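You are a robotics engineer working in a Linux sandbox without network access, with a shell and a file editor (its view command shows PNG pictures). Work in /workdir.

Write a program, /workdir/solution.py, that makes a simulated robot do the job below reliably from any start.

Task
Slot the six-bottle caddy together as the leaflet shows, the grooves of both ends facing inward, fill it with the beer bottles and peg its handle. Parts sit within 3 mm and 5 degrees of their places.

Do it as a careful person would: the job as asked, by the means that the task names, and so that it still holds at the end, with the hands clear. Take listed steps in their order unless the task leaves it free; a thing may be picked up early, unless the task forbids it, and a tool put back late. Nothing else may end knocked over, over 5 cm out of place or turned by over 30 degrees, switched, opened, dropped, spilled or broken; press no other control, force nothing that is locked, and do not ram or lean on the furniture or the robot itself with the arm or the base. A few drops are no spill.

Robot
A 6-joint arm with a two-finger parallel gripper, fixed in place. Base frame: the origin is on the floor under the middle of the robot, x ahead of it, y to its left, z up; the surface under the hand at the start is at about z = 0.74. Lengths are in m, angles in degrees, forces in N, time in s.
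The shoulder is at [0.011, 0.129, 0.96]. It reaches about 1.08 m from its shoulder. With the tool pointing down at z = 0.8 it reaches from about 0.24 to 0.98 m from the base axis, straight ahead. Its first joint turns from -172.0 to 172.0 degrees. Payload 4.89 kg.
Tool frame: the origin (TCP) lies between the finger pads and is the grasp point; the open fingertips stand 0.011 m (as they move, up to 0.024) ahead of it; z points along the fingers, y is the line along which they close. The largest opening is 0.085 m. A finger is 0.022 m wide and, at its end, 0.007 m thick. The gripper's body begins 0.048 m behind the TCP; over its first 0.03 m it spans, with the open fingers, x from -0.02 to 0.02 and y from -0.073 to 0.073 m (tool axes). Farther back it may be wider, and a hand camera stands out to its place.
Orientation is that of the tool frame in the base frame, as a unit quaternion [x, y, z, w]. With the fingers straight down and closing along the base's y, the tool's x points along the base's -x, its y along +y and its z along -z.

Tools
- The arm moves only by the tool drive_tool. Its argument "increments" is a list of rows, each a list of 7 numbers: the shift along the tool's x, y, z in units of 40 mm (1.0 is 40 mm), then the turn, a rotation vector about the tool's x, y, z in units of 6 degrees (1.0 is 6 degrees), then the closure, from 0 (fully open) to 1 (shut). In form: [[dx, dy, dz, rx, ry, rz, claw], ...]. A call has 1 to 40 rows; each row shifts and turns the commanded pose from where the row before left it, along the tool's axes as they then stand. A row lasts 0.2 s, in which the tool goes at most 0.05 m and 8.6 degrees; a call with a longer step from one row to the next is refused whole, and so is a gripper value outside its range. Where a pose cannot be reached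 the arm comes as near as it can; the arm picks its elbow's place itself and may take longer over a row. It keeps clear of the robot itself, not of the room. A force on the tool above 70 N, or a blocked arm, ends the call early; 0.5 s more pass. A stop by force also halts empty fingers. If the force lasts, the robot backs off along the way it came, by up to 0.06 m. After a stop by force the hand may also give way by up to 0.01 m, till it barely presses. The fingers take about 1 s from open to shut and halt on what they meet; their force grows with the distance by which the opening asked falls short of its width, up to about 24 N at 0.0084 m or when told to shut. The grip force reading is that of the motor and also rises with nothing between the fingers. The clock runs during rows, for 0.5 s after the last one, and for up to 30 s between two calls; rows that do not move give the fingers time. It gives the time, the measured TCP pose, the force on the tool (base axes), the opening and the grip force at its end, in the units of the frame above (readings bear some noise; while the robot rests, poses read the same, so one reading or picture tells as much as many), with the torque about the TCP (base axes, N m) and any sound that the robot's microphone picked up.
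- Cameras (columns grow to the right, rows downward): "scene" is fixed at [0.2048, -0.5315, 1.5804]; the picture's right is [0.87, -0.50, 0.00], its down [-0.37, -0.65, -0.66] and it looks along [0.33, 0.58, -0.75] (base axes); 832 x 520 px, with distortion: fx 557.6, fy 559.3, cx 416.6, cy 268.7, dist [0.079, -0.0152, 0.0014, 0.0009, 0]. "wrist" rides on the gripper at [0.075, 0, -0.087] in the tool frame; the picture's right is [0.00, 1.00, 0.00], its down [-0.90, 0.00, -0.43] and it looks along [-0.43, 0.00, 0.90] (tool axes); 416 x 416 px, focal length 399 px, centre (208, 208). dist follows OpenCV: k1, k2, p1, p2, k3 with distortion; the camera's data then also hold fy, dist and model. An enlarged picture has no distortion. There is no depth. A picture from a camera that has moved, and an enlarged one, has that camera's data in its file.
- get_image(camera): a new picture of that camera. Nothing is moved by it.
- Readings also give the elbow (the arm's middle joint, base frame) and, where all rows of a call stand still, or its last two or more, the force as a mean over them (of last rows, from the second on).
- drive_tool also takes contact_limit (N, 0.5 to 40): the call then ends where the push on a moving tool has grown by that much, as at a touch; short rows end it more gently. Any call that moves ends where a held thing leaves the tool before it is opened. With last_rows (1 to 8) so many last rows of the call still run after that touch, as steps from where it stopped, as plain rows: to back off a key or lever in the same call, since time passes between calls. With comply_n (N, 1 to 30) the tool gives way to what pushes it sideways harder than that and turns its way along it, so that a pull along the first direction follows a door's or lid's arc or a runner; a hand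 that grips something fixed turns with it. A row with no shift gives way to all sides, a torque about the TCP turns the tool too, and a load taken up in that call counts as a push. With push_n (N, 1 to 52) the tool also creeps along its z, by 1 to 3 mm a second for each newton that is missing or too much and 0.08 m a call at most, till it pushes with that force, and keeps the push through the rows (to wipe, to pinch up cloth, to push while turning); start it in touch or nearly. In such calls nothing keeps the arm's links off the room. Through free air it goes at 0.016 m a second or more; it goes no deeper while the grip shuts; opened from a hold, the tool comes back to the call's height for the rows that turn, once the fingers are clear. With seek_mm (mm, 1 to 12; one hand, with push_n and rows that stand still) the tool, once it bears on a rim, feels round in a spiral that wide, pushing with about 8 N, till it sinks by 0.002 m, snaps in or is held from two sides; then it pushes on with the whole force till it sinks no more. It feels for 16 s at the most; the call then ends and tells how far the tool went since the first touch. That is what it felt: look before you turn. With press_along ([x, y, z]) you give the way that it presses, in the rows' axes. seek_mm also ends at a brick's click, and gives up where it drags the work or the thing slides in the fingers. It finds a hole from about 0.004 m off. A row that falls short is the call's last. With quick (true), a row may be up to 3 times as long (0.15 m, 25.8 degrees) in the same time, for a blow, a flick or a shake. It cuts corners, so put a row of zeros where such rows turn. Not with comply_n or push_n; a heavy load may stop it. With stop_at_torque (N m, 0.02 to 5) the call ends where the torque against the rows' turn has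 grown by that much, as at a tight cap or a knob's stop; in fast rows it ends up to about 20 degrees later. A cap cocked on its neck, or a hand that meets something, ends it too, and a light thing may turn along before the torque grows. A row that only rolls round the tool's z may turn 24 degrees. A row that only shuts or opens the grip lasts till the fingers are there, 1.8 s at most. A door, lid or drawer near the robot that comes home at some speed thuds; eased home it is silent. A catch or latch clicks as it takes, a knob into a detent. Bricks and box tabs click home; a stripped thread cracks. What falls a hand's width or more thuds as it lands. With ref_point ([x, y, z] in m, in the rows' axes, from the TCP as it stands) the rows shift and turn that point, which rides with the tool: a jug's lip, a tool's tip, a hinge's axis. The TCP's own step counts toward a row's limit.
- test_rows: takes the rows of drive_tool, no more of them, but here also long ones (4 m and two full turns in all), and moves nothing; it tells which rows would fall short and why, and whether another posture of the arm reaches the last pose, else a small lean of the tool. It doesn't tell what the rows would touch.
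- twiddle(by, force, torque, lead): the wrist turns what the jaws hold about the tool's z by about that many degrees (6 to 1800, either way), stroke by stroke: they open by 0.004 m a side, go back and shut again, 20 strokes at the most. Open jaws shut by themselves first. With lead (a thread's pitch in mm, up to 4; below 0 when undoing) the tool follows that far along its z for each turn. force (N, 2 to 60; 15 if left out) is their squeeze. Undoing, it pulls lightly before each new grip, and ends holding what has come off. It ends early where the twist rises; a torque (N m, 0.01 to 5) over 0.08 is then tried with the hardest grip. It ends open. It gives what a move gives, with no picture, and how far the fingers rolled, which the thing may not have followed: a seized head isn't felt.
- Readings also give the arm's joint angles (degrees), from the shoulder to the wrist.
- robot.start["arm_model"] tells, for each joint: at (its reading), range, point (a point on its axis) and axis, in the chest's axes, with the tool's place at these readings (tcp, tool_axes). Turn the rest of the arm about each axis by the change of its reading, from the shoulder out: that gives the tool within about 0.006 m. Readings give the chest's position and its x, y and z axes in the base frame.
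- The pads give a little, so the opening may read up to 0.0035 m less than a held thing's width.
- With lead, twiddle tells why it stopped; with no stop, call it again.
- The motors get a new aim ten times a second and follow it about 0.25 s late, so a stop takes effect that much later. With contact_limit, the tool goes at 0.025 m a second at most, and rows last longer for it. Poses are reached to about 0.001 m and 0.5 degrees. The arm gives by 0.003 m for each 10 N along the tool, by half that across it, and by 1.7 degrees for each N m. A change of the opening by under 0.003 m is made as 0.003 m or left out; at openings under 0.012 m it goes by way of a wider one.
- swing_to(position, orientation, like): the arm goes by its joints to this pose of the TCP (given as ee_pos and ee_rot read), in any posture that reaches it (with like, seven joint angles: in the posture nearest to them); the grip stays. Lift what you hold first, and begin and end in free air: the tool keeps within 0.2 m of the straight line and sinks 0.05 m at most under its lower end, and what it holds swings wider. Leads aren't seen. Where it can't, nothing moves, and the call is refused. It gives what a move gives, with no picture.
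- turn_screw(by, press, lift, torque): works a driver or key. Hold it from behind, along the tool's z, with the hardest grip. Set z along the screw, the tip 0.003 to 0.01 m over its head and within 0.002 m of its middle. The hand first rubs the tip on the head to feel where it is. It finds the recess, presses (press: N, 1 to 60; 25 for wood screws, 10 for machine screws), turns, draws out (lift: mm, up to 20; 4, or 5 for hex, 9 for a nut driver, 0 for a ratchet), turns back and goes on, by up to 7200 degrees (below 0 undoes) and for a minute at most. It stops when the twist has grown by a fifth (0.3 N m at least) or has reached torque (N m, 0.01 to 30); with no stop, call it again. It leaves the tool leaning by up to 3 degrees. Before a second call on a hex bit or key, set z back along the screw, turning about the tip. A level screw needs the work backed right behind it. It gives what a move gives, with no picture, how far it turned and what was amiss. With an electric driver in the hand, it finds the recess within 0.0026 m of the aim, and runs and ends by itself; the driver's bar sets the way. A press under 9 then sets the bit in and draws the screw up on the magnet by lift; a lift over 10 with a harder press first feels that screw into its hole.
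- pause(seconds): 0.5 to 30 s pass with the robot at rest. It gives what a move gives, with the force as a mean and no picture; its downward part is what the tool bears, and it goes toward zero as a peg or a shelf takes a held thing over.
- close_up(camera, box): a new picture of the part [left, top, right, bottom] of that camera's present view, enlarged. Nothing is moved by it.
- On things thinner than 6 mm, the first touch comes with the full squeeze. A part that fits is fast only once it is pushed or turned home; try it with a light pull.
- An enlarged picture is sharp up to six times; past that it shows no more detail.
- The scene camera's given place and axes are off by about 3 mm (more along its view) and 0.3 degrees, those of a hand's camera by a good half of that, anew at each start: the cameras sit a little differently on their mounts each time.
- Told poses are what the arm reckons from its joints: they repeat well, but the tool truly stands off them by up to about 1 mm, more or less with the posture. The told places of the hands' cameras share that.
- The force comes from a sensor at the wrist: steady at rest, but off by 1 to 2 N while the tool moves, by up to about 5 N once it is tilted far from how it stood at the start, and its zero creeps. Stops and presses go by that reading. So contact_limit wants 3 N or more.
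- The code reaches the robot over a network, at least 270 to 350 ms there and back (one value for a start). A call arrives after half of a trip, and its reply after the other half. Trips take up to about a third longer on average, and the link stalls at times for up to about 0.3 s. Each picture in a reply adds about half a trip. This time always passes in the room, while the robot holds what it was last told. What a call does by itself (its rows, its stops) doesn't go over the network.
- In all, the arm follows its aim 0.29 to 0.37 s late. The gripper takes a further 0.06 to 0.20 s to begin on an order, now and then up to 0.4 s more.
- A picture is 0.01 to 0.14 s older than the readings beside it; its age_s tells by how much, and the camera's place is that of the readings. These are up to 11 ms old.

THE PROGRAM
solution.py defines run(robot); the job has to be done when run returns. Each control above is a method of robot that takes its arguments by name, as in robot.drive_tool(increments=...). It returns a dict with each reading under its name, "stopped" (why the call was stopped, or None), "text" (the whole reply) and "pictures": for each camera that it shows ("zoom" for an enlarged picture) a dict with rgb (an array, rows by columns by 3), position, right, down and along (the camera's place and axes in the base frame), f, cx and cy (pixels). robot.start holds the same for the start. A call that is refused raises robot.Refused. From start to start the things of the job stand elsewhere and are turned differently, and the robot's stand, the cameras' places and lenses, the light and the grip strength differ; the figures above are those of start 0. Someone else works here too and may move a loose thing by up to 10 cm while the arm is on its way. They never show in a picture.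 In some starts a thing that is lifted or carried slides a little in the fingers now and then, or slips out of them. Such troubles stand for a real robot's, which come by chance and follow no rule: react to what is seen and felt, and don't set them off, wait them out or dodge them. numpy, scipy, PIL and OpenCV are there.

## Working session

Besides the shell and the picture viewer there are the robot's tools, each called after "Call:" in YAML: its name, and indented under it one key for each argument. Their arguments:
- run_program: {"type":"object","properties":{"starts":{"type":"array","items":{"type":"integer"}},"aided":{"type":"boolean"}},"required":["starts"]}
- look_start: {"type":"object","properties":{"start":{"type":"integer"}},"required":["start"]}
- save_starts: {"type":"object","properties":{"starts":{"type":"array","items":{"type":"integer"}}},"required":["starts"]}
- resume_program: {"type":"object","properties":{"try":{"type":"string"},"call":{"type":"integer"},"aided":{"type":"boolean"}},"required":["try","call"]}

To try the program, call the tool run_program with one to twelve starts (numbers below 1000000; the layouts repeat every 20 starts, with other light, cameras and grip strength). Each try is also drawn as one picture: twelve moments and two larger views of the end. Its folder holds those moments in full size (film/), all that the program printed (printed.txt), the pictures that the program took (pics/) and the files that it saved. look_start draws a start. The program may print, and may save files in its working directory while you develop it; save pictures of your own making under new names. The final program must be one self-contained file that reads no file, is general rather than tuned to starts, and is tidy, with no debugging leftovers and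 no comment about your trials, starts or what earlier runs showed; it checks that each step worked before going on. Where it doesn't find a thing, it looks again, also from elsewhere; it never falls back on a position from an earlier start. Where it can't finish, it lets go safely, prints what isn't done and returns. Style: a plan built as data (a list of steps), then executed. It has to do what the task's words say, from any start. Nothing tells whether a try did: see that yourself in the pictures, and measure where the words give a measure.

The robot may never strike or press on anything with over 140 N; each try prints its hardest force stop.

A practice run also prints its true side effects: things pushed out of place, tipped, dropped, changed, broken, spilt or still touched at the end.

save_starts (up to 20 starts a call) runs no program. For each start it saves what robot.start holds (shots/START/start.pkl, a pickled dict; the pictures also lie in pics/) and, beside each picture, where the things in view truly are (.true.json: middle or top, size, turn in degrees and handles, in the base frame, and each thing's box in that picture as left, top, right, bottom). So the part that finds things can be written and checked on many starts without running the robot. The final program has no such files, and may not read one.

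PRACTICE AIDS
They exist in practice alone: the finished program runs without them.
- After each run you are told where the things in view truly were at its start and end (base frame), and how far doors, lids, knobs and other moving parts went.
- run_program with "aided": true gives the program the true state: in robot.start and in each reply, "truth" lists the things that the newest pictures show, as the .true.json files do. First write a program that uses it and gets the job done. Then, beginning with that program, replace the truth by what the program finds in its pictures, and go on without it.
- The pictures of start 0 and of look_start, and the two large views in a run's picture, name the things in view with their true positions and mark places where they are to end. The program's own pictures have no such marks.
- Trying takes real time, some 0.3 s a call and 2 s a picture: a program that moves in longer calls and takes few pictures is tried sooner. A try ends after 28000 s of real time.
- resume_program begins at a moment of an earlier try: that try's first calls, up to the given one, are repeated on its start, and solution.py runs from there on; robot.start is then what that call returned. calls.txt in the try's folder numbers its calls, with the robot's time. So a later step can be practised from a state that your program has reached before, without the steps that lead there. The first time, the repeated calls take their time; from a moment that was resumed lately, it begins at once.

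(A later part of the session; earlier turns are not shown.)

```bash
cd /workdir; cat src/g1_site.py
```

```text
# ---------------------------------------------------------------- moving and seeing

class Trouble(Exception):
    """A step did not work out."""


class Missing(Trouble):
    """A thing is not where it was last known to be."""

    def __init__(self, thing, text):
        super().__init__(text)
        self.thing = thing


# How far a fit may move a thing: three shifts and three turns.
AT_REST, ASKEW = (1.5, 1.5, 0.3, 0.1, 0.1, 0.5), (3, 3, 2, 3, 3, 3)
IN_HAND, SLID = (1, 0.8, 0.4, 0.2, 0.6, 0.2), (1.5, 0.8, 3, 0.2, 2, 0.2)
LEANING = (0.3, 0.3, 0.1, 0.1, 0.7, 0.2)
GROUP, SCENE = (1.5, 1.5, 0.7, 0.08, 0.08, 1), (1.5, 1.5, 1.5, 0.12, 0.12, 0.12)
SIDES = ((0, 0), (60, 0), (-60, 0), (0, -25), (120, 0), (-120, 0))


def vantage(target, distance, yaw, lean=0.0):
    """The tool pose that has the target a little above the middle of the hand camera's picture."""
    T = tool_pose([0, 0, 0], yaw, lean)
    camera = T @ MOUNT
    return shifted(T, target - unit(camera[:3, 2] - 0.15 * camera[:3, 1]) * distance - camera[:3, 3])


class Site:
    """The arm, what it holds and what it knows of the table."""

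    def __init__(self, robot):
        self.arm, self.room = Arm(robot), Room()
        self.floor, self.trays, self.rise = None, [], 0.0
        self.load, self.gripped = None, None
        self.surveys, self.ends_lean = 0, False

    def members(self, base):
        return [thing for thing in self.room.things if thing.base is base]

    def built(self, *kinds):
        return [thing for thing in self.members(self.floor) if thing.kind in kinds or not kinds]

    def spare(self, kind):
        return [thing for thing in self.room.things if thing.kind is kind and thing.base is not self.floor]

    def group(self, base, *but):
        """The floor or a tray with the parts that are firm on it, as one shape, and everything else."""
        wobbly = (BOTTLES,) if base is self.floor else (ENDS, PEGS)
        firm = [base] + [thing for thing in self.members(base) if thing not in but and thing.kind not in wobbly]
        shape = assembly((thing.shape, inverse(base.pose) @ thing.pose) for thing in firm)
        return shape, self.room.bodies(*but, *firm)

    def move_group(self, base, T):
        change = T @ inverse(base.pose)
        for thing in (base, *self.members(base)):
            thing.pose = change @ thing.pose

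    def level(self, base):
        return (FLOOR_Z if base is self.floor else TRAY_Z) + self.rise

    def check(self, stopped):
        """Passes on why a move stopped, unless the part has gone from the fingers."""
        if self.load:
            part, hold = self.load
            part.pose = self.arm.pose @ hold
            if self.arm.width < part.kind.width / 2:
                self.load = None
                raise Missing(part, f"the {part.kind.name} slipped out of the fingers")
        return stopped

    def go(self, goal):
        path = self.room.route(self.arm.pose, goal, self.arm.width, self.load)
        if path is None or self.load and self.load[0].base is self.floor:
            raise Trouble("no clear way for the hand")
        if self.check(self.arm.drive(path)):
            raise Trouble("the hand met something on its way")

    def shift(self, offset, step=10.0, **options):
        return self.check(self.arm.shift(offset, step, **options))

    def tour(self, goals, clearance=20):
        """Takes the hand to each of those poses that it can get to."""
        for T in goals:
            if self.room.gaps([T], self.arm.width, self.load)[0] > clearance and \
                    self.room.route(self.arm.pose, T, self.arm.width, self.load):
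                self.go(T)
                yield T

    def visit(self, target, distance, sides):
        return self.tour(vantage(target, distance, *side) for side in sides)

    def park(self):
        """Takes the hand up and out of the scene camera's way."""
        self.go(tool_pose([380, -np.sign(self.arm.scene["position"][1]) * 250, 1150]))

    def survey(self):
        """Finds the floor and both trays with what they hold; each new survey looks from elsewhere."""
        arm, self.room, self.trays = self.arm, Room(), []
        x, aside = 430 + 45 * (self.surveys % 4), 70 * (-1) ** self.surveys * (self.surveys > 0)
        self.surveys += 1
        stops = sorted((-280, 90, 460), reverse=bool(arm.pose[1, 3] > 90))
        views = [arm.look() for _ in self.tour(tool_pose([x, y + aside, 1190]) for y in stops)]

        def find(shape, z, turn, what):
            stances = [pose(z=z, yaw=a) for a in range(0, turn, 4)]
            for fit in spot(views, shape, stances, (400, 950), (-550, 700), 5):
                if fit.support() > 0.3:
                    return fit.pose
            raise Trouble(f"{what} was not found")

        floor = find(FLOOR, FLOOR_Z, 180, "the caddy's floor")
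        self.floor = self.room.add(FLOOR, floor @ pose(yaw=0 if floor[:3, 0] @ (floor[:3, 3] - BASE) > 0 else 180))
        self.room.add(LEAFLET, pose(*floor[:2, 3], TABLE_Z))
        for contents in (BOARD_TRAY, BOTTLE_TRAY):
            tray = self.room.add(TRAY, np.eye(4))
            for kind, seat in contents:
                self.room.add(kind.shape, seat, kind, (tray, seat), tray)
            self.move_group(tray, find(self.group(tray)[0], TRAY_Z, 360, "a tray"))
            self.trays.append(tray)
        self.calibrate()
        for view in views:
            view.camera = view.told @ arm.hand_fix
        for tray in self.trays:
            if not self.locate(tray, views, 12, (0,), 0.35):
                raise Trouble("a tray has moved")
        self.tell_slats(views)

    def tell_slats(self, views):
        """The two reddest slats are the red ones."""
        def redness(slat):
            points = apply(slat.pose, corners(np.linspace(-80, 80, 9), [0], 0))
            view = min(views, key=lambda v: np.linalg.norm(v.camera[:3, 3] - slat.pose[:3, 3]))
            red, green, blue = np.median(view.sample(view.project(points)[None])[0], axis=0)
            return red / (green + blue)

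        for slat in sorted(self.spare(MAPLE), key=redness)[-2:]:
            slat.kind = RED

    def calibrate(self):
        """Finds how both cameras truly sit, from the floor seen from several sides."""
        arm, floor = self.arm, self.floor.pose
        others = self.room.bodies(self.floor)
        sides = ((340, 0, -25), (430, 60, 18), (450, 100, 0), (220, 100, 0), (220, 0, 0), (220, -100, 0),
                 (450, -100, 0), (430, -60, 18))
        views = [arm.look(apply(floor, FLOOR.skin)) for _ in self.tour(vantage(floor[:3, 3], *side) for side in sides)]

        def seen_by(view):
            return lambda v: view.camera @ inverse(view.told @ motion(v[6:])) @ floor @ motion(v[:6])

        fit = adjust([(view, FLOOR, seen_by(view)) for view in views], others,
                     (5, 5, 0.3, 0.05, 0.05, 3, 2, 2, 2, 0.25, 0.25, 0.25), (11, *WIDE))
        if len(views) < 3 or min(map(fit.support, range(len(views)))) < 0.4:
            raise Trouble("the caddy's floor has moved")
        arm.hand_fix, floor = motion(fit.values[6:]), floor @ motion(fit.values[:6])
        self.floor.pose, self.rise = floor, floor[2, 3] - FLOOR_Z
        self.park()
        arm.scene_fix = np.eye(4)
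        view = arm.look_from_afar(apply(floor, FLOOR.skin * 1.2))
        guess, = search([view], FLOOR, [shifted(floor, -floor[:3, 3] * [1, 1, 0])], about(25, floor[0, 3]),
                        about(25, floor[1, 3]), 2, 1)
        fit = fit_pose([view], FLOOR, guess, (3, 3, 3, 0.2, 0.2, 0.3), others)
        if fit.support() < 0.4:
            raise Trouble("the caddy's floor has moved")
        arm.scene_fix = floor @ inverse(fit.pose)

    def views(self, *things):
        """A picture from the hand and one from afar that shows those things."""
        near = self.arm.look()
        self.check(None)
        return near, self.arm.look_from_afar(np.concatenate([apply(thing.pose, thing.shape.skin) for thing in things]))

    def sight(self, base, *loose):
        """Measures a group, the loose (thing, sigmas) and the held part against each other with both cameras.

        Tells for each loose thing how well it was seen.
        """
        loose = list(loose) + ([(self.load[0], IN_HAND)] if self.load else [])
        ends = [thing for thing in self.members(base) if thing.kind is ENDS]
        views = self.views(base, *ends, *(thing for thing, _ in loose))
        ends = ends if base is self.floor and self.ends_lean else []
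        for end in ends:
            leans = [base.pose @ end.seat @ motion([0, 0, 0, 0, lean, 0]) for lean in (0, -1.2, 1.2, -2.4, 2.4)]
            found = likeliest(views, END, leans, (1, 1, 1, 0, 1, 0), self.room.bodies(end)).pose
            end.pose = leans[0] @ motion(vector(inverse(leans[0]) @ found) * [0, 0, 0, 0, 1, 0])
        loose = [(end, LEANING) for end in ends] + loose
        supports = self.match(base, loose, *views)
        if self.load and self.slid(*views):
            supports = self.match(base, loose, *views)
        return supports[len(ends):]

    def match(self, base, loose, near, far):
        """The fit behind sight; it also sets the far view's camera right."""
        things = [thing for thing, _ in loose]
        shape, others = self.group(base, *things)
        origin = pose(*base.pose[:2, 3], self.level(base), heading(base.pose))
        starts = [origin] + [thing.pose for thing in things]
        pivots = [levelled(T) for T in starts]
        if self.load:
            starts[-1], pivots[-1] = self.arm.pose @ self.gripped, self.arm.pads()

        def placer(k, pivot, start):
            return lambda v: about_frame(pivot, v[6 * k:6 * k + 6]) @ start

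        def from_afar(place):
            return lambda v: about_frame(origin, v[:6]) @ place(v)

        shapes = [shape] + [thing.shape for thing in things]
        places = [placer(k, *pair) for k, pair in enumerate(zip(pivots, starts), 1)]
        sightings = [sighting for shape, place in zip(shapes, places)
                     for sighting in ((near, shape, place), (far, shape, from_afar(place)))]
        sigmas = np.concatenate([SCENE, GROUP, *(s for _, s in loose)])
        fit = adjust(sightings, others, sigmas, NEAR)
        if min(fit.support(0), fit.support(1)) < 0.75:
            wider = adjust(sightings, others, sigmas, (12, *WIDE))
            if (wider.agreed - fit.agreed)[:2].sum() > 0.15 * fit.shown[:2].sum() + 8:
                fit = wider
        if base is self.floor and fit.support(slice(2)) < 0.6:
            raise Missing(base, "the caddy is not where it was")
        poses = [place(fit.values) for place in places]
        if fit.support(slice(2)) > 0.4:
            self.move_group(base, poses[0])
        for thing, T in zip(things, poses[1:]):
            thing.pose = T
        if self.load:
            self.load = things[-1], inverse(self.arm.pose) @ poses[-1]
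        far.camera = inverse(about_frame(origin, fit.values[:6])) @ far.camera
        return [fit.support(slice(2 * k, 2 * k + 2)) for k in range(1, len(shapes))]

    def slid(self, near, far):
        """Whether the part has slid in the fingers, which only the far view shows well; if so, takes its new hold."""
        part, pads = self.load[0], self.arm.pads()
        views, others = (near, far), self.room.bodies(part)
        now = fit_pose(views, part.shape, part.pose, IN_HAND, others, NEAR[-1:], pads)
        if now.support(1) > 0.85 or now.shown[1] < 20:
            return False

        def gain(fit):
            return fit.agreed[1] - now.agreed[1] + 0.7 * min(0, fit.agreed[0] - now.agreed[0])

        guesses = (shifted(about_frame(pads, [0, 0, 0, 0, pitch, 0]) @ part.pose, -UP * drop)
                   for drop in range(-4, 13, 4) for pitch in (-4, 0, 4))
        best = max((fit_pose(views, part.shape, T, SLID, others, NEAR, pads) for T in guesses), key=gain)
        if gain(best) < 8 + 0.12 * now.shown[1] or travel(part.shape, best.pose, part.pose) < 2.5:
            return False
        self.gripped = inverse(self.arm.pose) @ best.pose
        return True

    def locate(self, base, views, reach, turns, needed):
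        """Moves a group to where the views show it, within reach of its last place; tells whether they do."""
        shape, others = self.group(base)
        stances = [pose(z=self.level(base), yaw=heading(base.pose) + turn) for turn in turns]
        for fit in spot(views, shape, stances, *(about(reach, v) for v in base.pose[:2, 3]), 4, others):
            if fit.support() > needed:
                self.move_group(base, fit.pose)
                return True
        return False

    def find_group(self, base):
        """Looks for the caddy or a tray round its last place, from one side after another."""
        for _ in self.visit(base.pose[:3, 3], 520, SIDES):
            views = [self.arm.look(), self.arm.look_from_afar(apply(base.pose, circle(300, 50, 8)))]
            if self.locate(base, views, 140, range(-44, 45, 4), 0.5):
                return

    def find_part(self, part):
        """Looks for a part in its tray and where it was last, then round that place, and then round its tray."""
        tray, seat = part.home
        self.find_group(tray)
        last, foot = part.pose, pose(*part.kind.tips.mean(0))
        tilts = [about_frame(foot, [0, 0, 0, a, b, 0]) for a, b in product((0, -6, 6), repeat=2)]
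        for T in [tray.pose @ seat] + [last] * (part.base is not tray):
            if self.confirm(part, [T @ tilt for tilt in tilts], ASKEW):
                return
        ring = sorted(apply(tray.pose, circle(200, 0, 8)), key=lambda place: np.linalg.norm(place - last[:3, 3]))
        for sides, (x, y, _) in product((SIDES, SIDES[::-1]), [last[:3, 3], *ring]):
            for _ in islice(self.visit(np.array([x, y, TABLE_Z]), 400, sides), 1):
                for T in self.strays(part, self.arm.look(), x, y):
                    ways = [T] + [along(T, z=-40) @ motion([0, 0, 0, 180, 0, 0])] * int(part.kind is PEGS and T[2, 2] < 0.5)
                    if self.confirm(part, [shifted(way, step) for way in ways for step in (0, *circle(3, 0, 5))], FLAT):
                        return
        raise Trouble(f"the {part.kind.name} was not found again")

    def strays(self, part, view, x, y):
        """The poses round that place at which the view may show the part; pegs are told by their colour."""
        others = self.room.bodies(part, *self.trays)
        stances = [shifted(T, UP * (z + self.rise)) for T in part.kind.rests() for z in (TABLE_Z, TRAY_Z)]

        def possible(T):
            points = apply(T, part.shape.skin)
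            middle = points.mean(0, keepdims=True)
            on_tray = any(np.all(np.abs(apply(inverse(tray.pose), middle)[0, :2]) < (154, 144)) for tray in self.trays)
            rests = abs((TRAY_Z if on_tray else TABLE_Z) + self.rise - points[:, 2].min()) < 5
            return rests and not hidden(middle, view.camera[:3, 3], [*others, *view.blockers], 0)[0]

        if part.kind is PEGS:
            return spot_reddish(view, PEG, stances, possible)
        fits = spot([view], part.shape, stances, about(130, x), about(130, y), 2.5, others, 8)
        return (fit.pose for fit in fits if fit.support() > 0.5 and possible(fit.pose))

    def confirm(self, part, guesses, sigmas):
        """Takes the best of the guesses as the part's pose if it holds from close by, from two sides."""
        points = apply(guesses[0], part.shape.skin)
        distance = 240 + np.ptp(points, axis=0).max() * 0.7
        views = [self.arm.look(points, 160) for _ in islice(self.visit(points.mean(0), distance, SIDES[1:]), 2)]
        if len(views) < 2:
            return False
        fit = likeliest(views, part.shape, guesses, sigmas, self.room.bodies(part, *self.trays))
        coloured = part.kind is not PEGS or all(overlap(v, reddish(v, distance), PEG, fit.pose) > 0.45 for v in views)
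        log('  confirm', [v.n for v in views], vector(fit.pose), fit.agreed / (fit.shown + 3), np.array([overlap(v, reddish(v, distance), part.shape, fit.pose) for v in views]))
        if fit.support() > 0.55 and coloured:
            part.pose, part.base = fit.pose, None
        return part.pose is fit.pose
```

```bash
cd /workdir; cat src/g2_job.py
```

```text
# ---------------------------------------------------------------- fitting a part

DOWNWARD, FORWARD = np.array([0.0, 0.0, -1.0]), np.array([1.0, 0.0, 0.0])
STANDOFF, LEAD_IN, HOVER, FREE = 45.0, 14.0, 5.0, np.inf


class Guesses:
    """Where an opening may truly be, as shifts and turns of the seat, narrowed down by tries that missed."""

    def __init__(self, tips, way, play):
        rng = np.random.default_rng(0)
        scatter = rng.normal(size=(600, 4)) * rng.choice([0.45, 0.9], size=(600, 1))
        scatter[0] = 0
        scale = np.where(np.isfinite(play), np.clip(np.array(play) / 0.55, 1, 3), 0)
        self.tips, self.play = tips, play
        self.offsets = np.column_stack([scatter[:, :3] * scale, scatter[:, 3:] * 0.2 * way])
        self.places = np.array([apply(motion(v), tips) for v in self.offsets])
        self.weights = np.ones(len(scatter))

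    def fits(self, place, tips=slice(None)):
        return np.all(np.abs(self.places - place)[:, tips] < self.play, axis=(1, 2))

    def best(self):
        if np.all(self.weights == 1):
            return np.eye(4)
        return motion(self.offsets[np.argmax([self.weights @ self.fits(place) for place in self.places])])

    def missed(self, T, blamed):
        place = apply(T, self.tips)
        self.weights = self.weights * np.where(self.fits(place), 0.2, np.where(self.fits(place, blamed), 0.4, 0.99))


class Fitting:
    """Brings the held part along a straight way to its seat on a base; left is how far it still has to go."""

    def __init__(self, site, base, seat, way, start=None):
        self.site, self.arm, self.base, self.seat, self.way = site, site.arm, base, seat, way
        self.part, self.felt = site.load[0], np.eye(4)
        self.start = self.left() if start is None else start

    def goal(self, left=0.0):
        return along(self.base.pose @ self.seat @ self.felt, *(-self.way * left))

    def direction(self):
        return self.goal()[:3, :3] @ self.way

    def miss(self, left=0.0):
        """Where each leading corner of the part is from its place, in the seat's axes."""
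        tips = self.part.kind.tips
        return apply(inverse(self.goal(left)) @ self.arm.pose @ self.site.load[1], tips) - tips

    def left(self):
        return -self.miss().mean(0) @ self.way

    def sight(self):
        self.site.sight(self.site.floor, *([] if self.base is self.site.floor else [(self.base, AT_REST)]))

    def back_out(self, left):
        if self.left() < left - 1:
            self.site.shift(self.direction() * (self.left() - left), 3)

    def align(self, left, play):
        """Brings the part in line with its seat, that far short of it.

        The arm leaves out small steps and lands a little off its aim, anew each time. So each
        correction goes by way of a larger step, and later ones only nudge the aim.
        """
        arm, tips, shifts, turns = self.arm, self.part.kind.tips, 0, 0
        for attempt in range(12):
            allowed = np.clip(0.35 * np.array(play), 0.18, 1.0) * (1.3 + 0.1 * attempt)
            miss, place = self.miss(left), arm.pose @ self.site.load[1]
            tilt = vector(inverse(self.goal()) @ place)[3:]
            twisted = np.abs(tilt).max() > 0.45 or np.any(np.abs(miss - miss.mean(0)) > 0.8 * allowed)
            if not twisted and np.all(np.abs(miss) <= allowed):
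                return
            turns += twisted
            change = -np.r_[miss.mean(0) / (1 + shifts), tilt * twisted / np.clip(turns, 1, 3)]
            shifts = min(shifts + 1, 2) if np.linalg.norm(miss.mean(0)) < 2 else 0
            pivot = self.goal()
            pivot[:3, 3] = apply(place, tips).mean(0)
            detour = np.r_[1.3 * (self.way == 0) - 2 * self.way, self.way * twisted]
            tool, aside = (about_frame(pivot, change + extra) @ arm.pose for extra in (0, detour))
            self.site.check(arm.drive(between(arm.pose, aside, 4, 1.5) + [aside, tool, tool]))
            if twisted:
                arm.look(apply(place, tips))

    def feel(self, level, give):
        """Steps past an edge that is met that far from the seat; gives the corners that bear on it, if any."""
        arm, direction = self.arm, self.direction()
        force, torque = arm.force, arm.torque
        for left in np.arange(level - 3, max(level - 10 - give, 0), -6):
            self.site.shift(direction * max(1.5, self.left() - left), 5)
            twist = (arm.torque - torque) @ arm.pose[:3, 1] * (len(self.part.kind.tips) > 1)
            if (force - arm.force) @ direction > 2.5 or abs(twist) > 0.1:
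                levers = apply(self.part.pose, self.part.kind.tips) - arm.pose[:3, 3]
                blamed = np.flatnonzero(np.cross(direction, levers) @ arm.pose[:3, 1] * twist > 0)
                return list(blamed if len(blamed) else range(len(levers)))
        return []

    def thread(self, level, play, give=0):
        """Gets the part past an edge that it meets that far from its seat and that leaves it this play."""
        guesses = Guesses(self.part.kind.tips, self.way, play)
        self.advance(level + HOVER, slack=12)
        if self.left() > level + HOVER + 2.5:
            self.site.gripped = inverse(self.arm.pose) @ shifted(self.part.pose, self.direction() * (self.left() - level))
            self.site.shift(self.direction() * -HOVER, 3)
        for _ in range(14):
            self.sight()
            self.felt = guesses.best()
            self.align(level + HOVER, play)
            tried = inverse(self.base.pose @ self.seat) @ self.part.pose
            blamed = self.feel(level, give)
            if not blamed:
                return
            guesses.missed(tried, blamed)
            self.back_out(level + HOVER)
        raise Trouble(f"the {self.part.kind.name} does not go in")

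    def advance(self, left, past=0.0, limit=4.0, slack=3.0):
        """Moves the part straight on till it is that far from its seat, or up to past farther till it meets something.

        After a light touch it goes on as long as it gets farther; it may end short by the slack.
        """
        before = np.inf
        while left + 2.5 < self.left() < before - 1.5 or past and before == np.inf:
            start, before, slow = self.arm.pose, self.left(), max(left, 3)
            marks = np.r_[np.linspace(before, slow, int(max(before - slow, 0) / 4) + 2)[1:],
                          np.arange(slow - 1.5, left - past - 0.1, -1.5)]
            path = [shifted(start, self.direction() * (before - mark)) for mark in marks if mark < before]
            self.site.check(self.arm.drive(path, contact_limit=limit))
        if self.left() > left + slack:
            raise Trouble(f"the {self.part.kind.name} caught on its way")


def centred(hold, planned):
    """The hold once the pads have centred the part and turned it parallel to them."""
    change = vector(hold @ inverse(planned))
    return motion(change * [1, 0, 1, 0, 1, 0]) @ planned


class Job(Site):
    """The kinds of step that the plan is made of."""

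    fitting = None

    def stances(self, part, poses, grip, way, lefts, clearance=0.8):
        """Those poses of a part at which the hand fits, and along the way that leads to them; the roomiest first."""
        kind, found = part.kind, []
        for T in poses:
            back = -way if way is DOWNWARD else -T[:3, :3] @ way
            tools = [shifted(T @ grip, back * left) for left in np.linspace(*lefts, 6)]
            if skeleton(tools[0]) is not None:
                coming = [along(tools[0], z=-share * STANDOFF) for share in (0, 0.5, 1)]
                gap = min(self.room.gaps(coming, kind.opening, but=[part], most=8).min(),
                          self.room.gaps(tools, kind.width, but=[part], most=8).min())
                if gap > clearance:
                    found.append((abs(roll(tools[0])) / 60 - gap, T))
        return [T for _, T in sorted(found, key=first)]

    def choose(self, kind, seats, way, lefts):
        """A part of that kind, the pose to think of it in and a grip, for which every move is possible."""
        parts = [part for part in self.spare(kind) if part.base is None] or self.spare(kind)
        parts.sort(key=lambda part: -np.linalg.norm(part.pose[:2, 3]))
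        for clearance, grip, part in product((0.8, -1), kind.grips, parts):
            starts = self.stances(part, kind.turned(part.pose), grip, DOWNWARD, (0, kind.lift), clearance)[:2]
            ends = self.stances(part, seats, grip, way, lefts, clearance)[:2] if starts else ()
            for start, end in product(starts, ends):
                if self.room.route(shifted(start @ grip, UP * kind.lift), along(end, *(-way * lefts[1])) @ grip,
                                   kind.width, (part, inverse(grip))):
                    return part, start, grip
        raise Trouble(f"no way to bring the {kind.name} to its place")

    def take(self, part, grip, sigmas=FLAT):
        """Looks at the part from close by and shuts the fingers on it."""
        arm, kind = self.arm, part.kind

        def look():
            fit = fit_pose([arm.look()], kind.shape, part.pose, sigmas, self.room.bodies(part, *self.trays))
            if fit.support() < 0.35:
                raise Missing(part, f"the {kind.name} is not where it was")
            part.pose = fit.pose

        if abs(arm.width - kind.opening) > 3:
            arm.grip(kind.opening)
        self.go(along(part.pose @ grip, z=-STANDOFF))
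        if part.base in self.trays:
            self.sight(part.base)
        look()
        if arm.move(part.pose @ grip, 5, contact_limit=6) and arm.move(part.pose @ grip, 3, contact_limit=6):
            raise Missing(part, f"the fingers met something at the {kind.name}")
        look()
        arm.grip(0)
        if abs(arm.width - kind.width) > 3.5:
            raise Missing(part, f"the fingers missed the {kind.name}")
        self.gripped = centred(inverse(arm.pose) @ part.pose, inverse(grip))
        self.load = part, self.gripped

    def let_go(self):
        part, self.load, self.fitting = self.load[0], None, None
        self.arm.grip(part.kind.opening)
        self.arm.move(along(self.arm.pose, z=-STANDOFF), 8)

    def show(self, tool):
        """Holds the part up at that tool pose, turned broadside to the scene camera, and measures the hold."""
        (part, hold), eye = self.load, np.array(self.arm.scene["position"]) * 1000
        middle = pose(*apply(tool @ hold, part.shape.skin).mean(0))
        poses = {turn: about_frame(middle, [0, 0, 0, 0, 0, turn]) @ tool for turn in range(-80, 81, 20)}

        def worth(turn):
            T = poses[turn]
            seen = 1 - hidden(apply(T @ hold, part.shape.skin), eye, robot_bodies(T, self.arm.width), 0).mean()
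            facing = 1 if part.kind.is_round() else abs(T[:3, 1] @ unit((eye - middle[:3, 3]) * [1, 1, 0]))
            return seen * min(facing, 0.75) - abs(turn) / 600

        if next(self.tour((poses[turn] for turn in sorted(poses, key=worth, reverse=True)), 5), None) is not None:
            self.sight(self.floor)

    def bring(self, kind, base, seats, way, lefts):
        """Takes a part, unless one is held, and brings it to where its way into one of the seats begins."""
        if not self.load:
            part, start, grip = self.choose(kind, [base.pose @ seat for seat in seats], way, lefts)
            part.pose = start
            self.take(part, grip)
            part.base = None
            self.shift((part.pose[:3, 2] if part.pose[2, 2] > 0.9 else UP) * kind.lift, 4)
        part, hold = self.load
        ends = self.stances(part, [base.pose @ seat for seat in seats], inverse(hold), way, lefts, -6)
        if not ends:
            raise Trouble(f"no room for the hand at the place of the {kind.name}")
        fitting = Fitting(self, base, inverse(base.pose) @ ends[0], way, lefts[1])
        hover = fitting.goal(fitting.start)
        top = max(apply(thing.pose, thing.shape.skin)[:, 2].max() for thing in (self.floor, *self.built()))
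        rise = max(top + 20 - apply(hover, part.shape.skin)[:, 2].min(), 10)
        self.show(raised(hover @ inverse(hold), (hover @ inverse(hold))[2, 3] + rise))
        self.go(fitting.goal(fitting.start) @ inverse(self.load[1]))
        self.fitting = fitting
        return fitting

    def lower(self, kind, base, seats, gates):
        """Lowers a part of that kind to one of the seats, past the gates: (distance from the seat, play) pairs."""
        fitting = self.bring(kind, base, seats, DOWNWARD, (0, gates[0][0] + LEAD_IN))
        for gate in gates:
            fitting.thread(*gate)
        fitting.advance(0, 8, kind.push, min(gates[-1][0] / 2, 10))
        part, seat = fitting.part, base.pose @ fitting.seat
        self.let_go()
        part.pose = seat @ pose(*(inverse(seat) @ part.pose)[:2, 3])
        part.base, part.seat = self.floor, inverse(self.floor.pose) @ seat
        self.make_sure(part)

    def make_sure(self, part):
        """Checks that a part that was let go sits in its place."""
        seen = self.sight(self.floor, (part, AT_REST))[0] > 0.4 or self.confirm(part, [part.pose], AT_REST)
        miss = vector(inverse(self.floor.pose @ part.seat) @ part.pose)
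        log('  placed', miss, 'floor', vector(self.floor.pose))
        good = seen and np.linalg.norm(miss[:3]) < 3 and np.linalg.norm(miss[3:]) < 5
        part.base = self.floor if good else None
        if not good:
            text = f"the {part.kind.name} does not sit in its place"
            raise Trouble(text) if seen else Missing(part, text)

    def place(self, kind, seat, gates):
        self.lower(kind, self.floor, kind.turned(seat), gates)

    def holes(self, handle):
        """Where the holes of both ends are along the handle, the rear one first."""
        return np.sort([apply(inverse(handle.pose) @ end.pose, [0, 0, HOLE_Z])[0] for end in self.built(ENDS)])

    def push_handle(self, fitting, weights):
        """Pushes on till that mean of the holes is at the handle's middle; the ends lean along with the handle."""
        for _ in range(4):
            fitting.sight()
            short = self.holes(fitting.part) @ weights
            log('  holes', self.holes(fitting.part), 'left', fitting.left(), [vector(inverse(self.floor.pose @ e.seat) @ e.pose) for e in self.built(ENDS)])
            if short < 0.8:
                return
            self.shift(fitting.direction() * short, 3, contact_limit=4)

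    def start_handle(self, gate):
        """Pushes the handle through one end until it balances there."""
        seats = HANDLES.turned(pose(z=HOLE_Z + HANDLE_HEIGHT / 2))
        fitting = self.bring(HANDLES, self.floor, seats, FORWARD, (END_X, gate[0] + LEAD_IN))
        fitting.thread(*gate)
        fitting.advance(END_X, limit=5)
        self.ends_lean = True
        self.push_handle(fitting, (1, 0))
        self.let_go()
        fitting.part.base, fitting.part.seat = self.floor, fitting.seat

    def finish_handle(self, gate):
        """Takes the handle between the ends and pushes it on through the other one."""
        handle, = self.built(HANDLES)
        if not self.load:
            hole = along(self.floor.pose @ handle.seat, x=-END_X, z=-HANDLE_HEIGHT / 2)
            poses = [hole @ motion([0, 0, 0, 0, tilt, 0]) @ pose(x, 0, HANDLE_HEIGHT / 2)
                     for x in (-12, -4, 4, 12) for tilt in range(-8, 9, 2)]
            views = self.views(self.floor, handle)
            handle.pose = likeliest(views, HANDLE, poses, (4, 0.7, 0.7, 0.5, 2, 1), self.room.bodies(handle)).pose
            self.sight(self.floor, (handle, (1, 0.5, 0.5, 0.5, 1, 1)))
            log('  holes', self.holes(handle), vector(inverse(self.floor.pose @ handle.seat) @ handle.pose), [vector(inverse(self.floor.pose @ e.seat) @ e.pose) for e in self.built(ENDS)])
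            left = -(inverse(self.floor.pose @ handle.seat) @ handle.pose)[0, 3]
            fitting = [grip for grip in SECOND_HOLDS
                       if self.stances(handle, [self.floor.pose @ handle.seat], grip, FORWARD, (0, left))
                       and self.stances(handle, [handle.pose], grip, DOWNWARD, (0, 0))]
            if not fitting:
                raise Trouble("no room for the hand on the handle")
            self.take(handle, fitting[0], (2, 0.5, 0.3, 0, 0.3, 0.5))
        fitting = self.fitting = Fitting(self, self.floor, handle.seat, FORWARD)
        fitting.sight()
        fitting.align(fitting.left(), (FREE, 1.5, 1.5))
        fitting.thread(*gate)
        fitting.advance(12)
        self.shift(DOWNWARD * 2.5, 3)
        fitting.advance(0)
        self.push_handle(fitting, (0.5, 0.5))
        self.shift(fitting.direction() * fitting.left(), 3)
        fitting.sight()
        log('  holes', self.holes(fitting.part), 'left', fitting.left(), [vector(inverse(self.floor.pose @ e.seat) @ e.pose) for e in self.built(ENDS)])
        self.let_go()
        self.sight(self.floor, (handle, (2, 0.5, 0.5, 0.2, 0.2, 0.2)))
        log('  holes', self.holes(handle), vector(inverse(self.floor.pose @ handle.seat) @ handle.pose), [vector(inverse(self.floor.pose @ e.seat) @ e.pose) for e in self.built(ENDS)])

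    def peg(self, outward, gate):
        """Sets a peg in the handle's hole at the far or the near end."""
        handle, = self.built(HANDLES)
        side = np.sign(handle.pose[:3, 0] @ self.floor.pose[:3, 0]) * outward
        seats = [pose(side * PEG_X, 0, 28, 90 * (1 + side) + yaw) for yaw in range(-75, 76, 25)]
        self.lower(PEGS, handle, seats, [gate])

    def recover(self, trouble):
        """Gets clear, back along the way in, and looks for what went missing."""
        arm, fitting, self.fitting = self.arm, self.fitting, None
        if self.load and fitting:
            fitting.back_out(fitting.start)
        elif not self.load:
            arm.grip(max(arm.width + 12, 30) if arm.asked == 0 else arm.asked)
            if self.room.gaps([arm.pose], arm.width)[0] < 10:
                arm.move(along(arm.pose, z=-STANDOFF), 5, contact_limit=10)
        if isinstance(trouble, Missing) and trouble.thing is self.floor:
            self.find_group(self.floor)
        elif isinstance(trouble, Missing) and trouble.thing.base is not self.floor:
            self.find_part(trouble.thing)

    def withdraw(self):
        """Sets down what is still held, where it came from, and takes the hand clear."""
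        if self.load and self.load[0].base is None:
            part, hold = self.load
            tray, seat = part.home
            for _ in self.tour((along(T, z=part.kind.lift + 10) @ inverse(hold) for T in part.kind.turned(tray.pose @ seat)), 0):
                self.shift(DOWNWARD * (part.kind.lift + 12), 2, contact_limit=4)
                break
            else:
                return
        if self.load:
            self.let_go()
        self.park()
```

```bash
cd /workdir; cat src/h_plan.py; cat dev/debug.py dev/build.sh dev/lib.py; ls dev runs; df -h /workdir | tail -1; nproc
```

```text
# ---------------------------------------------------------------- the plan

# The leaflet stands behind the caddy and leans back; this wedge, placed by the caddy's floor, holds it.
LEAFLET = Shape().solid([(x, y, z) for y in about(230) for x, z in ((145, 0), (400, 0), (210, 250), (400, 250))])


def slats(kind, layer):
    return [(kind.name, Job.place, kind, pose(0, y, 28 * layer), [(SHOULDER - 28 * (layer - 1), (0.9, 0.55, FREE))])
            for y in about(GROOVE_Y)]


PLAN = [
    ("find the parts", Job.survey),
    *[("end", Job.place, ENDS, pose(x, 0, 0, yaw), [(TENON, (0.55, 0.9, FREE))]) for x, yaw in ((END_X, 180), (-END_X, 0))],
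    *slats(MAPLE, 1), *slats(RED, 2), *slats(MAPLE, 3),
    ("long divider", Job.place, LONG, pose(0, 0, 60), [(END_TOP + 6, (3, FREE, FREE)), (6, (0.7, 0.5, FREE))]),
    *[("short divider", Job.place, SHORT, pose(x, 0, 60, 90), [(84, (1.1, FREE, FREE)), (30, (0.75, 0.75, FREE))])
      for x in about(NOTCH_X)],
    *[("bottle", Job.place, BOTTLES, pose(x, y, 166), [(165, (3, 3, FREE)), (84, (2.5, 2.5, FREE)), (3, (1, 1, FREE))])
      for x in (2 * NOTCH_X, 0, -2 * NOTCH_X) for y in about(NOTCH_X)],
    ("handle, first end", Job.start_handle, (END_X + 6 + HANDLE_HALF, (FREE, 0.7, 0.8), 8)),
    ("handle, second end", Job.finish_handle, (HANDLE_HALF - END_X + 6, (FREE, 0.7, 0.8), 8)),
    *[("peg", Job.peg, outward, (15.5, (0.55, 0.55, FREE))) for outward in (1, -1)],
]


def carry_out(job, action, arguments):
    """Tries a step a few times; gives what stood in its way, if it can't be done."""
    trouble = None
    for _ in range(5):
        try:
            if trouble:
                job.recover(trouble)
            return action(job, *arguments)
        except (Trouble, job.arm.robot.Refused) as new:
            trouble = new
    return trouble


def run(robot):
    job = Job(robot)
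    for done, (_, action, *arguments) in enumerate(PLAN):
        trouble = carry_out(job, action, arguments)
        if trouble:
            print(f"Stopped: {trouble}. Not done: {', '.join(name for name, *_ in PLAN[done:])}.")
            break
    else:
        print("The caddy is built, filled and pegged.")
    try:
        job.recover(None)
        job.withdraw()
    except (Trouble, robot.Refused) as trouble:
        print(f"The hand could not withdraw: {trouble}.")
# ---- development wrapper
import pickle,sys,os,time,traceback,io
np.set_printoptions(precision=2,suppress=True,linewidth=200)
LOG=open('log.txt','w'); ORDER=open('order.txt','w'); FITS=open('fits.pkl','wb'); TRUTH=open('truth.pkl','wb')
def log(*a): print(*a,file=LOG,flush=True)
class Proxy:
    def __init__(s,r,n=0): s.r=r; s.n=n; s.start=r.start
    def __getattr__(s,k):
        f=getattr(s.r,k)
        if k=='Refused': return f
        def g(**kw):
            s.n+=1; out=f(**kw)
            for p in (out.get('pictures') or {}).values(): p['n']=s.n; ORDER.write(f'{s.n}\n'); ORDER.flush()
            if out.get('pictures') and out.get('truth'): pickle.dump((s.n,JOB[0].arm.pose if JOB else None,out['truth']),TRUTH); TRUTH.flush()
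            if k=='drive_tool':
                rows=np.array(kw['increments']); o={a:b for a,b in kw.items() if a!='increments'}
                snd={a:b for a,b in out.items() if a not in KNOWN}
                log(f"   d{s.n} t{out['time']:.0f} r{len(rows)}",np.round(np.array(out['ee_pos'])*1000,1),'F',np.array(out['contact_force']),'M',np.array(out['wrist_torque'])+np.cross(Rotation.from_quat(out['ee_rot']).as_matrix()[:,2]*.142,out['contact_force']),'w%.1f'%(out['width']*1000),o or '',(out['stopped'] or '')[:60],snd or '',EXTRA(out))
            return out
        return g
KNOWN={'stopped','text','time','ee_pos','ee_rot','contact_force','wrist_torque','width','grip_force','joint angles','elbow','chest position','chest axes','pictures','truth','mean force',"joints allow a turn about the tool's z of"}
EXTRA=lambda out:''
_print=print
_vinit=View.__init__
def vinit(s,p): _vinit(s,p); s.n=p.get('n',0)
View.__init__=vinit
_adjust=adjust
def adjust(sightings,bl,sigmas,reaches):
    t=time.time(); f=_adjust(sightings,bl,sigmas,reaches)
    recs=[]
    for v,sh,pl in sightings:
        a=visible_edges(v,sh,pl(f.values),[*bl,*[(s,at(f.values)) for w,s,at in sightings if w is v and at is not pl]]); recs.append((v.n,a[1].astype('f4')))
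    if not any(sys._getframe(k).f_code.co_name=='slid' for k in (2,3)): pickle.dump(recs,FITS); FITS.flush()
    if len(reaches) and not QUIET and sys._getframe(2).f_code.co_name not in ('<genexpr>',) and sys._getframe(3).f_code.co_name not in ('<genexpr>','spot','slid'): log('  fit',sorted({v.n for v,*_ in sightings}),*[f.values[i:i+6] for i in range(6*(len(f.values)>12 or len(sightings)==2),len(f.values),6)],'sup',(f.agreed/(f.shown+3)),f.shown.astype(int),'%.1fs'%(time.time()-t))
    return f
QUIET=False
def trace(cls,name,after):
    f=getattr(cls,name)
    def g(s,*a,**k):
        r=f(s,*a,**k); after(s,r,*a,**k); return r
    setattr(cls,name,g)
trace(Fitting,'feel',lambda s,r,level,*a:log('  feel',[int(i) for i in r],'level %.1f left %.1f'%(level,s.left()),'miss',s.miss().ravel(),'felt',vector(s.felt)))
trace(Fitting,'align',lambda s,r,left,*a:log('  align',s.arm.robot.n,s.miss(left).ravel()))
trace(Fitting,'advance',lambda s,r,left,*a,**k:log('  advance %.1f -> %.1f'%(left,s.left())))
trace(Job,'choose',lambda s,r,*a:log('  choose',r[1][:3,3],'grip',[i for i,g in enumerate(r[0].kind.grips) if g is r[2]],'roll',round(roll(r[1]@r[2]))))
NAMED={k:v for k,v in list(globals().items()) if isinstance(v,(Shape,Kind))}
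def save(job,i,extra=None):
    nm={id(v):k for k,v in NAMED.items()}
    class P(pickle.Pickler):
        def persistent_id(s,o):
            if id(o) in nm: return nm[id(o)]
            if isinstance(o,Proxy): return 'robot'
            if isinstance(o,type) and o.__name__ in ('Job','Arm','Room','Thing','Shape','View','Fitting'): return o.__name__
    P(open(f'state{i}.pkl' if extra is None else f'{i}.pkl','wb')).dump((job,job.arm.robot.n if extra is None else extra))
View.__getstate__=lambda s:{k:v for k,v in s.__dict__.items() if k!='tone'}
_match=Site.match
def match(s,*a):
    save(s,f'match{a[2].n}',a); return _match(s,*a)
Site.match=match
_fit_pose=fit_pose
def fit_pose(views,*a):
    if len(views)==1 and JOB and sys._getframe(1).f_code.co_name!='<listcomp>' and sys._getframe(1).f_code.co_name not in ('spot','<genexpr>','calibrate'): save(JOB[0],f'pose{views[0].n}',(views,*a))
    return _fit_pose(views,*a)
JOB=[]
def restore(path,robot):
    class U(pickle.Unpickler):
        def persistent_load(s,k): return robot if k=='robot' else globals()[k]
    job,robot.n=U(open(path,'rb')).load(); return job
_recover=Job.recover
def recover(s,e):
    if e:
        r=s.arm.robot; log('TROUBLE',r.n,repr(e)); print(STEP[0],r.n,e); save(s,f'trouble{r.n}',STEP[0])
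        r.get_image(camera='wrist'); r.get_image(camera='scene')
    _recover(s,e)
Job.recover=recover
trace(Site,'slid',lambda s,r,*a:r and log('  SLID',vector(inverse(pose(z=14))@s.gripped@inverse(s.load[1])@pose(z=14))))
STEP=[0]
def run(robot):
    robot=Proxy(robot); first=0
    if RESUME: job=restore(f'/workdir/runs/{RESUME[0]}/state{RESUME[1]}.pkl',robot); first=RESUME[1]
    else: job=Job(robot)
    t0=time.time(); JOB.append(job)
    try:
        for i,(name,action,*args) in list(enumerate(PLAN))[first:LAST]:
            STEP[0]=i; save(job,i); log(f'STEP {i} {name} call {robot.n} real {time.time()-t0:.0f} cpu {time.process_time():.0f}')
            e=carry_out(job,action,args)
            if e: log('GAVE UP',repr(e)); print('gave up',i,e); break
        else: save(job,i+1); print('done')
        log(f'END call {robot.n} real {time.time()-t0:.0f} cpu {time.process_time():.0f}')
        job.recover(None); job.withdraw(); robot.get_image(camera='scene')
    except Exception as e:
        log('FAILED',traceback.format_exc()); print('step',STEP,repr(e))
#!/bin/bash
# usage: build.sh [last step] [run folder, step to resume]
cd /workdir; cat src/[a-h]*.py dev/debug.py $EXTRA > solution.py
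echo "LAST=${1:-99}" >> solution.py
if [ -n "$2" ]; then echo "RESUME=('$2',$3)" >> solution.py; grep -E "^(STEP $3 |END)" runs/$2/log.txt | head -1; else echo "RESUME=None" >> solution.py; fi
python3 -m py_compile solution.py
import glob,pickle,sys,time,json
exec(''.join(open(f).read() for f in sorted(glob.glob('/workdir/src/[a-h]*.py'))))
np.set_printoptions(precision=2,suppress=True,linewidth=170)
def toolpose(r):
    T=np.eye(4); T[:3,:3]=Rotation.from_quat(r['ee_rot']).as_matrix(); T[:3,3]=np.array(r['ee_pos'])*1000; return T
def draw(view,bodies,k=2,blockers=()):
    im=cv2.resize(view.rgb,None,fx=k,fy=k,interpolation=cv2.INTER_CUBIC)
    for shape,T in bodies:
        px=visible_edges(view,shape,T,list(blockers))[1]
        for p in px: cv2.circle(im,(int((p[0]*k-.5)*16),int((p[1]*k-.5)*16)),12,(0,255,0),-1,cv2.LINE_AA,4)
    return im
def write(n,im): cv2.imwrite('/workdir/view/'+n+'.png',np.ascontiguousarray(im[...,::-1]))
def grid(ims,c):
    ims=list(ims)
    while len(ims)%c: ims.append(np.zeros_like(ims[0]))
    return np.vstack([np.hstack(ims[i:i+c]) for i in range(0,len(ims),c)])
def _setstate(s,d): s.__dict__.update(d); s.tone=cv2.GaussianBlur(np.sqrt(s.rgb.astype(np.float32)+8),(0,0),0.7)
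View.__setstate__=_setstate
def load(path):
    class U(pickle.Unpickler):
        def persistent_load(s,k): return None if k=='robot' else globals()[k]
    return U(open(path,'rb')).load()
def pictures(run):
    R=glob.glob(f'/workdir/runs/{run}*')[0]
    order=[int(l) for l in open(R+'/order.txt')]
    return dict(zip(order[::-1],sorted(glob.glob(R+'/pics/*.png'),key=lambda f:int(f.split('/')[-1].split('_')[0]))[::-1]))
def getview(path,fix=None):
    d=json.load(open(path[:-4]+'.json')); d['rgb']=cv2.imread(path)[...,::-1].copy(); v=View(d)
    if fix is not None: v.camera=v.told@fix
    return v
dev:
base.py
build.sh
cal1.py
cal2.py
crop.py
debug.py
dims.py
feas.py
holds.py
holdview.py
lean.py
leans.py
lib.py
rematch.py
seg.sh
show.py
slides.py
slidetest.py
sum.sh
t1.py
t2.py
t3.py
t4.py
t5.py
t6.py
tb.py
tcommon.py
tips.py
truth.py
util.py

runs:
022_start0
028_start31
029_start31
030_start40
030_start41
030_start42
030_start43
030_start44
030_start45
030_start46
030_start47
030_start48
030_start49
030_start53
030_start57
/dev/vda        252G  7.5G   74G  10% /
2
```

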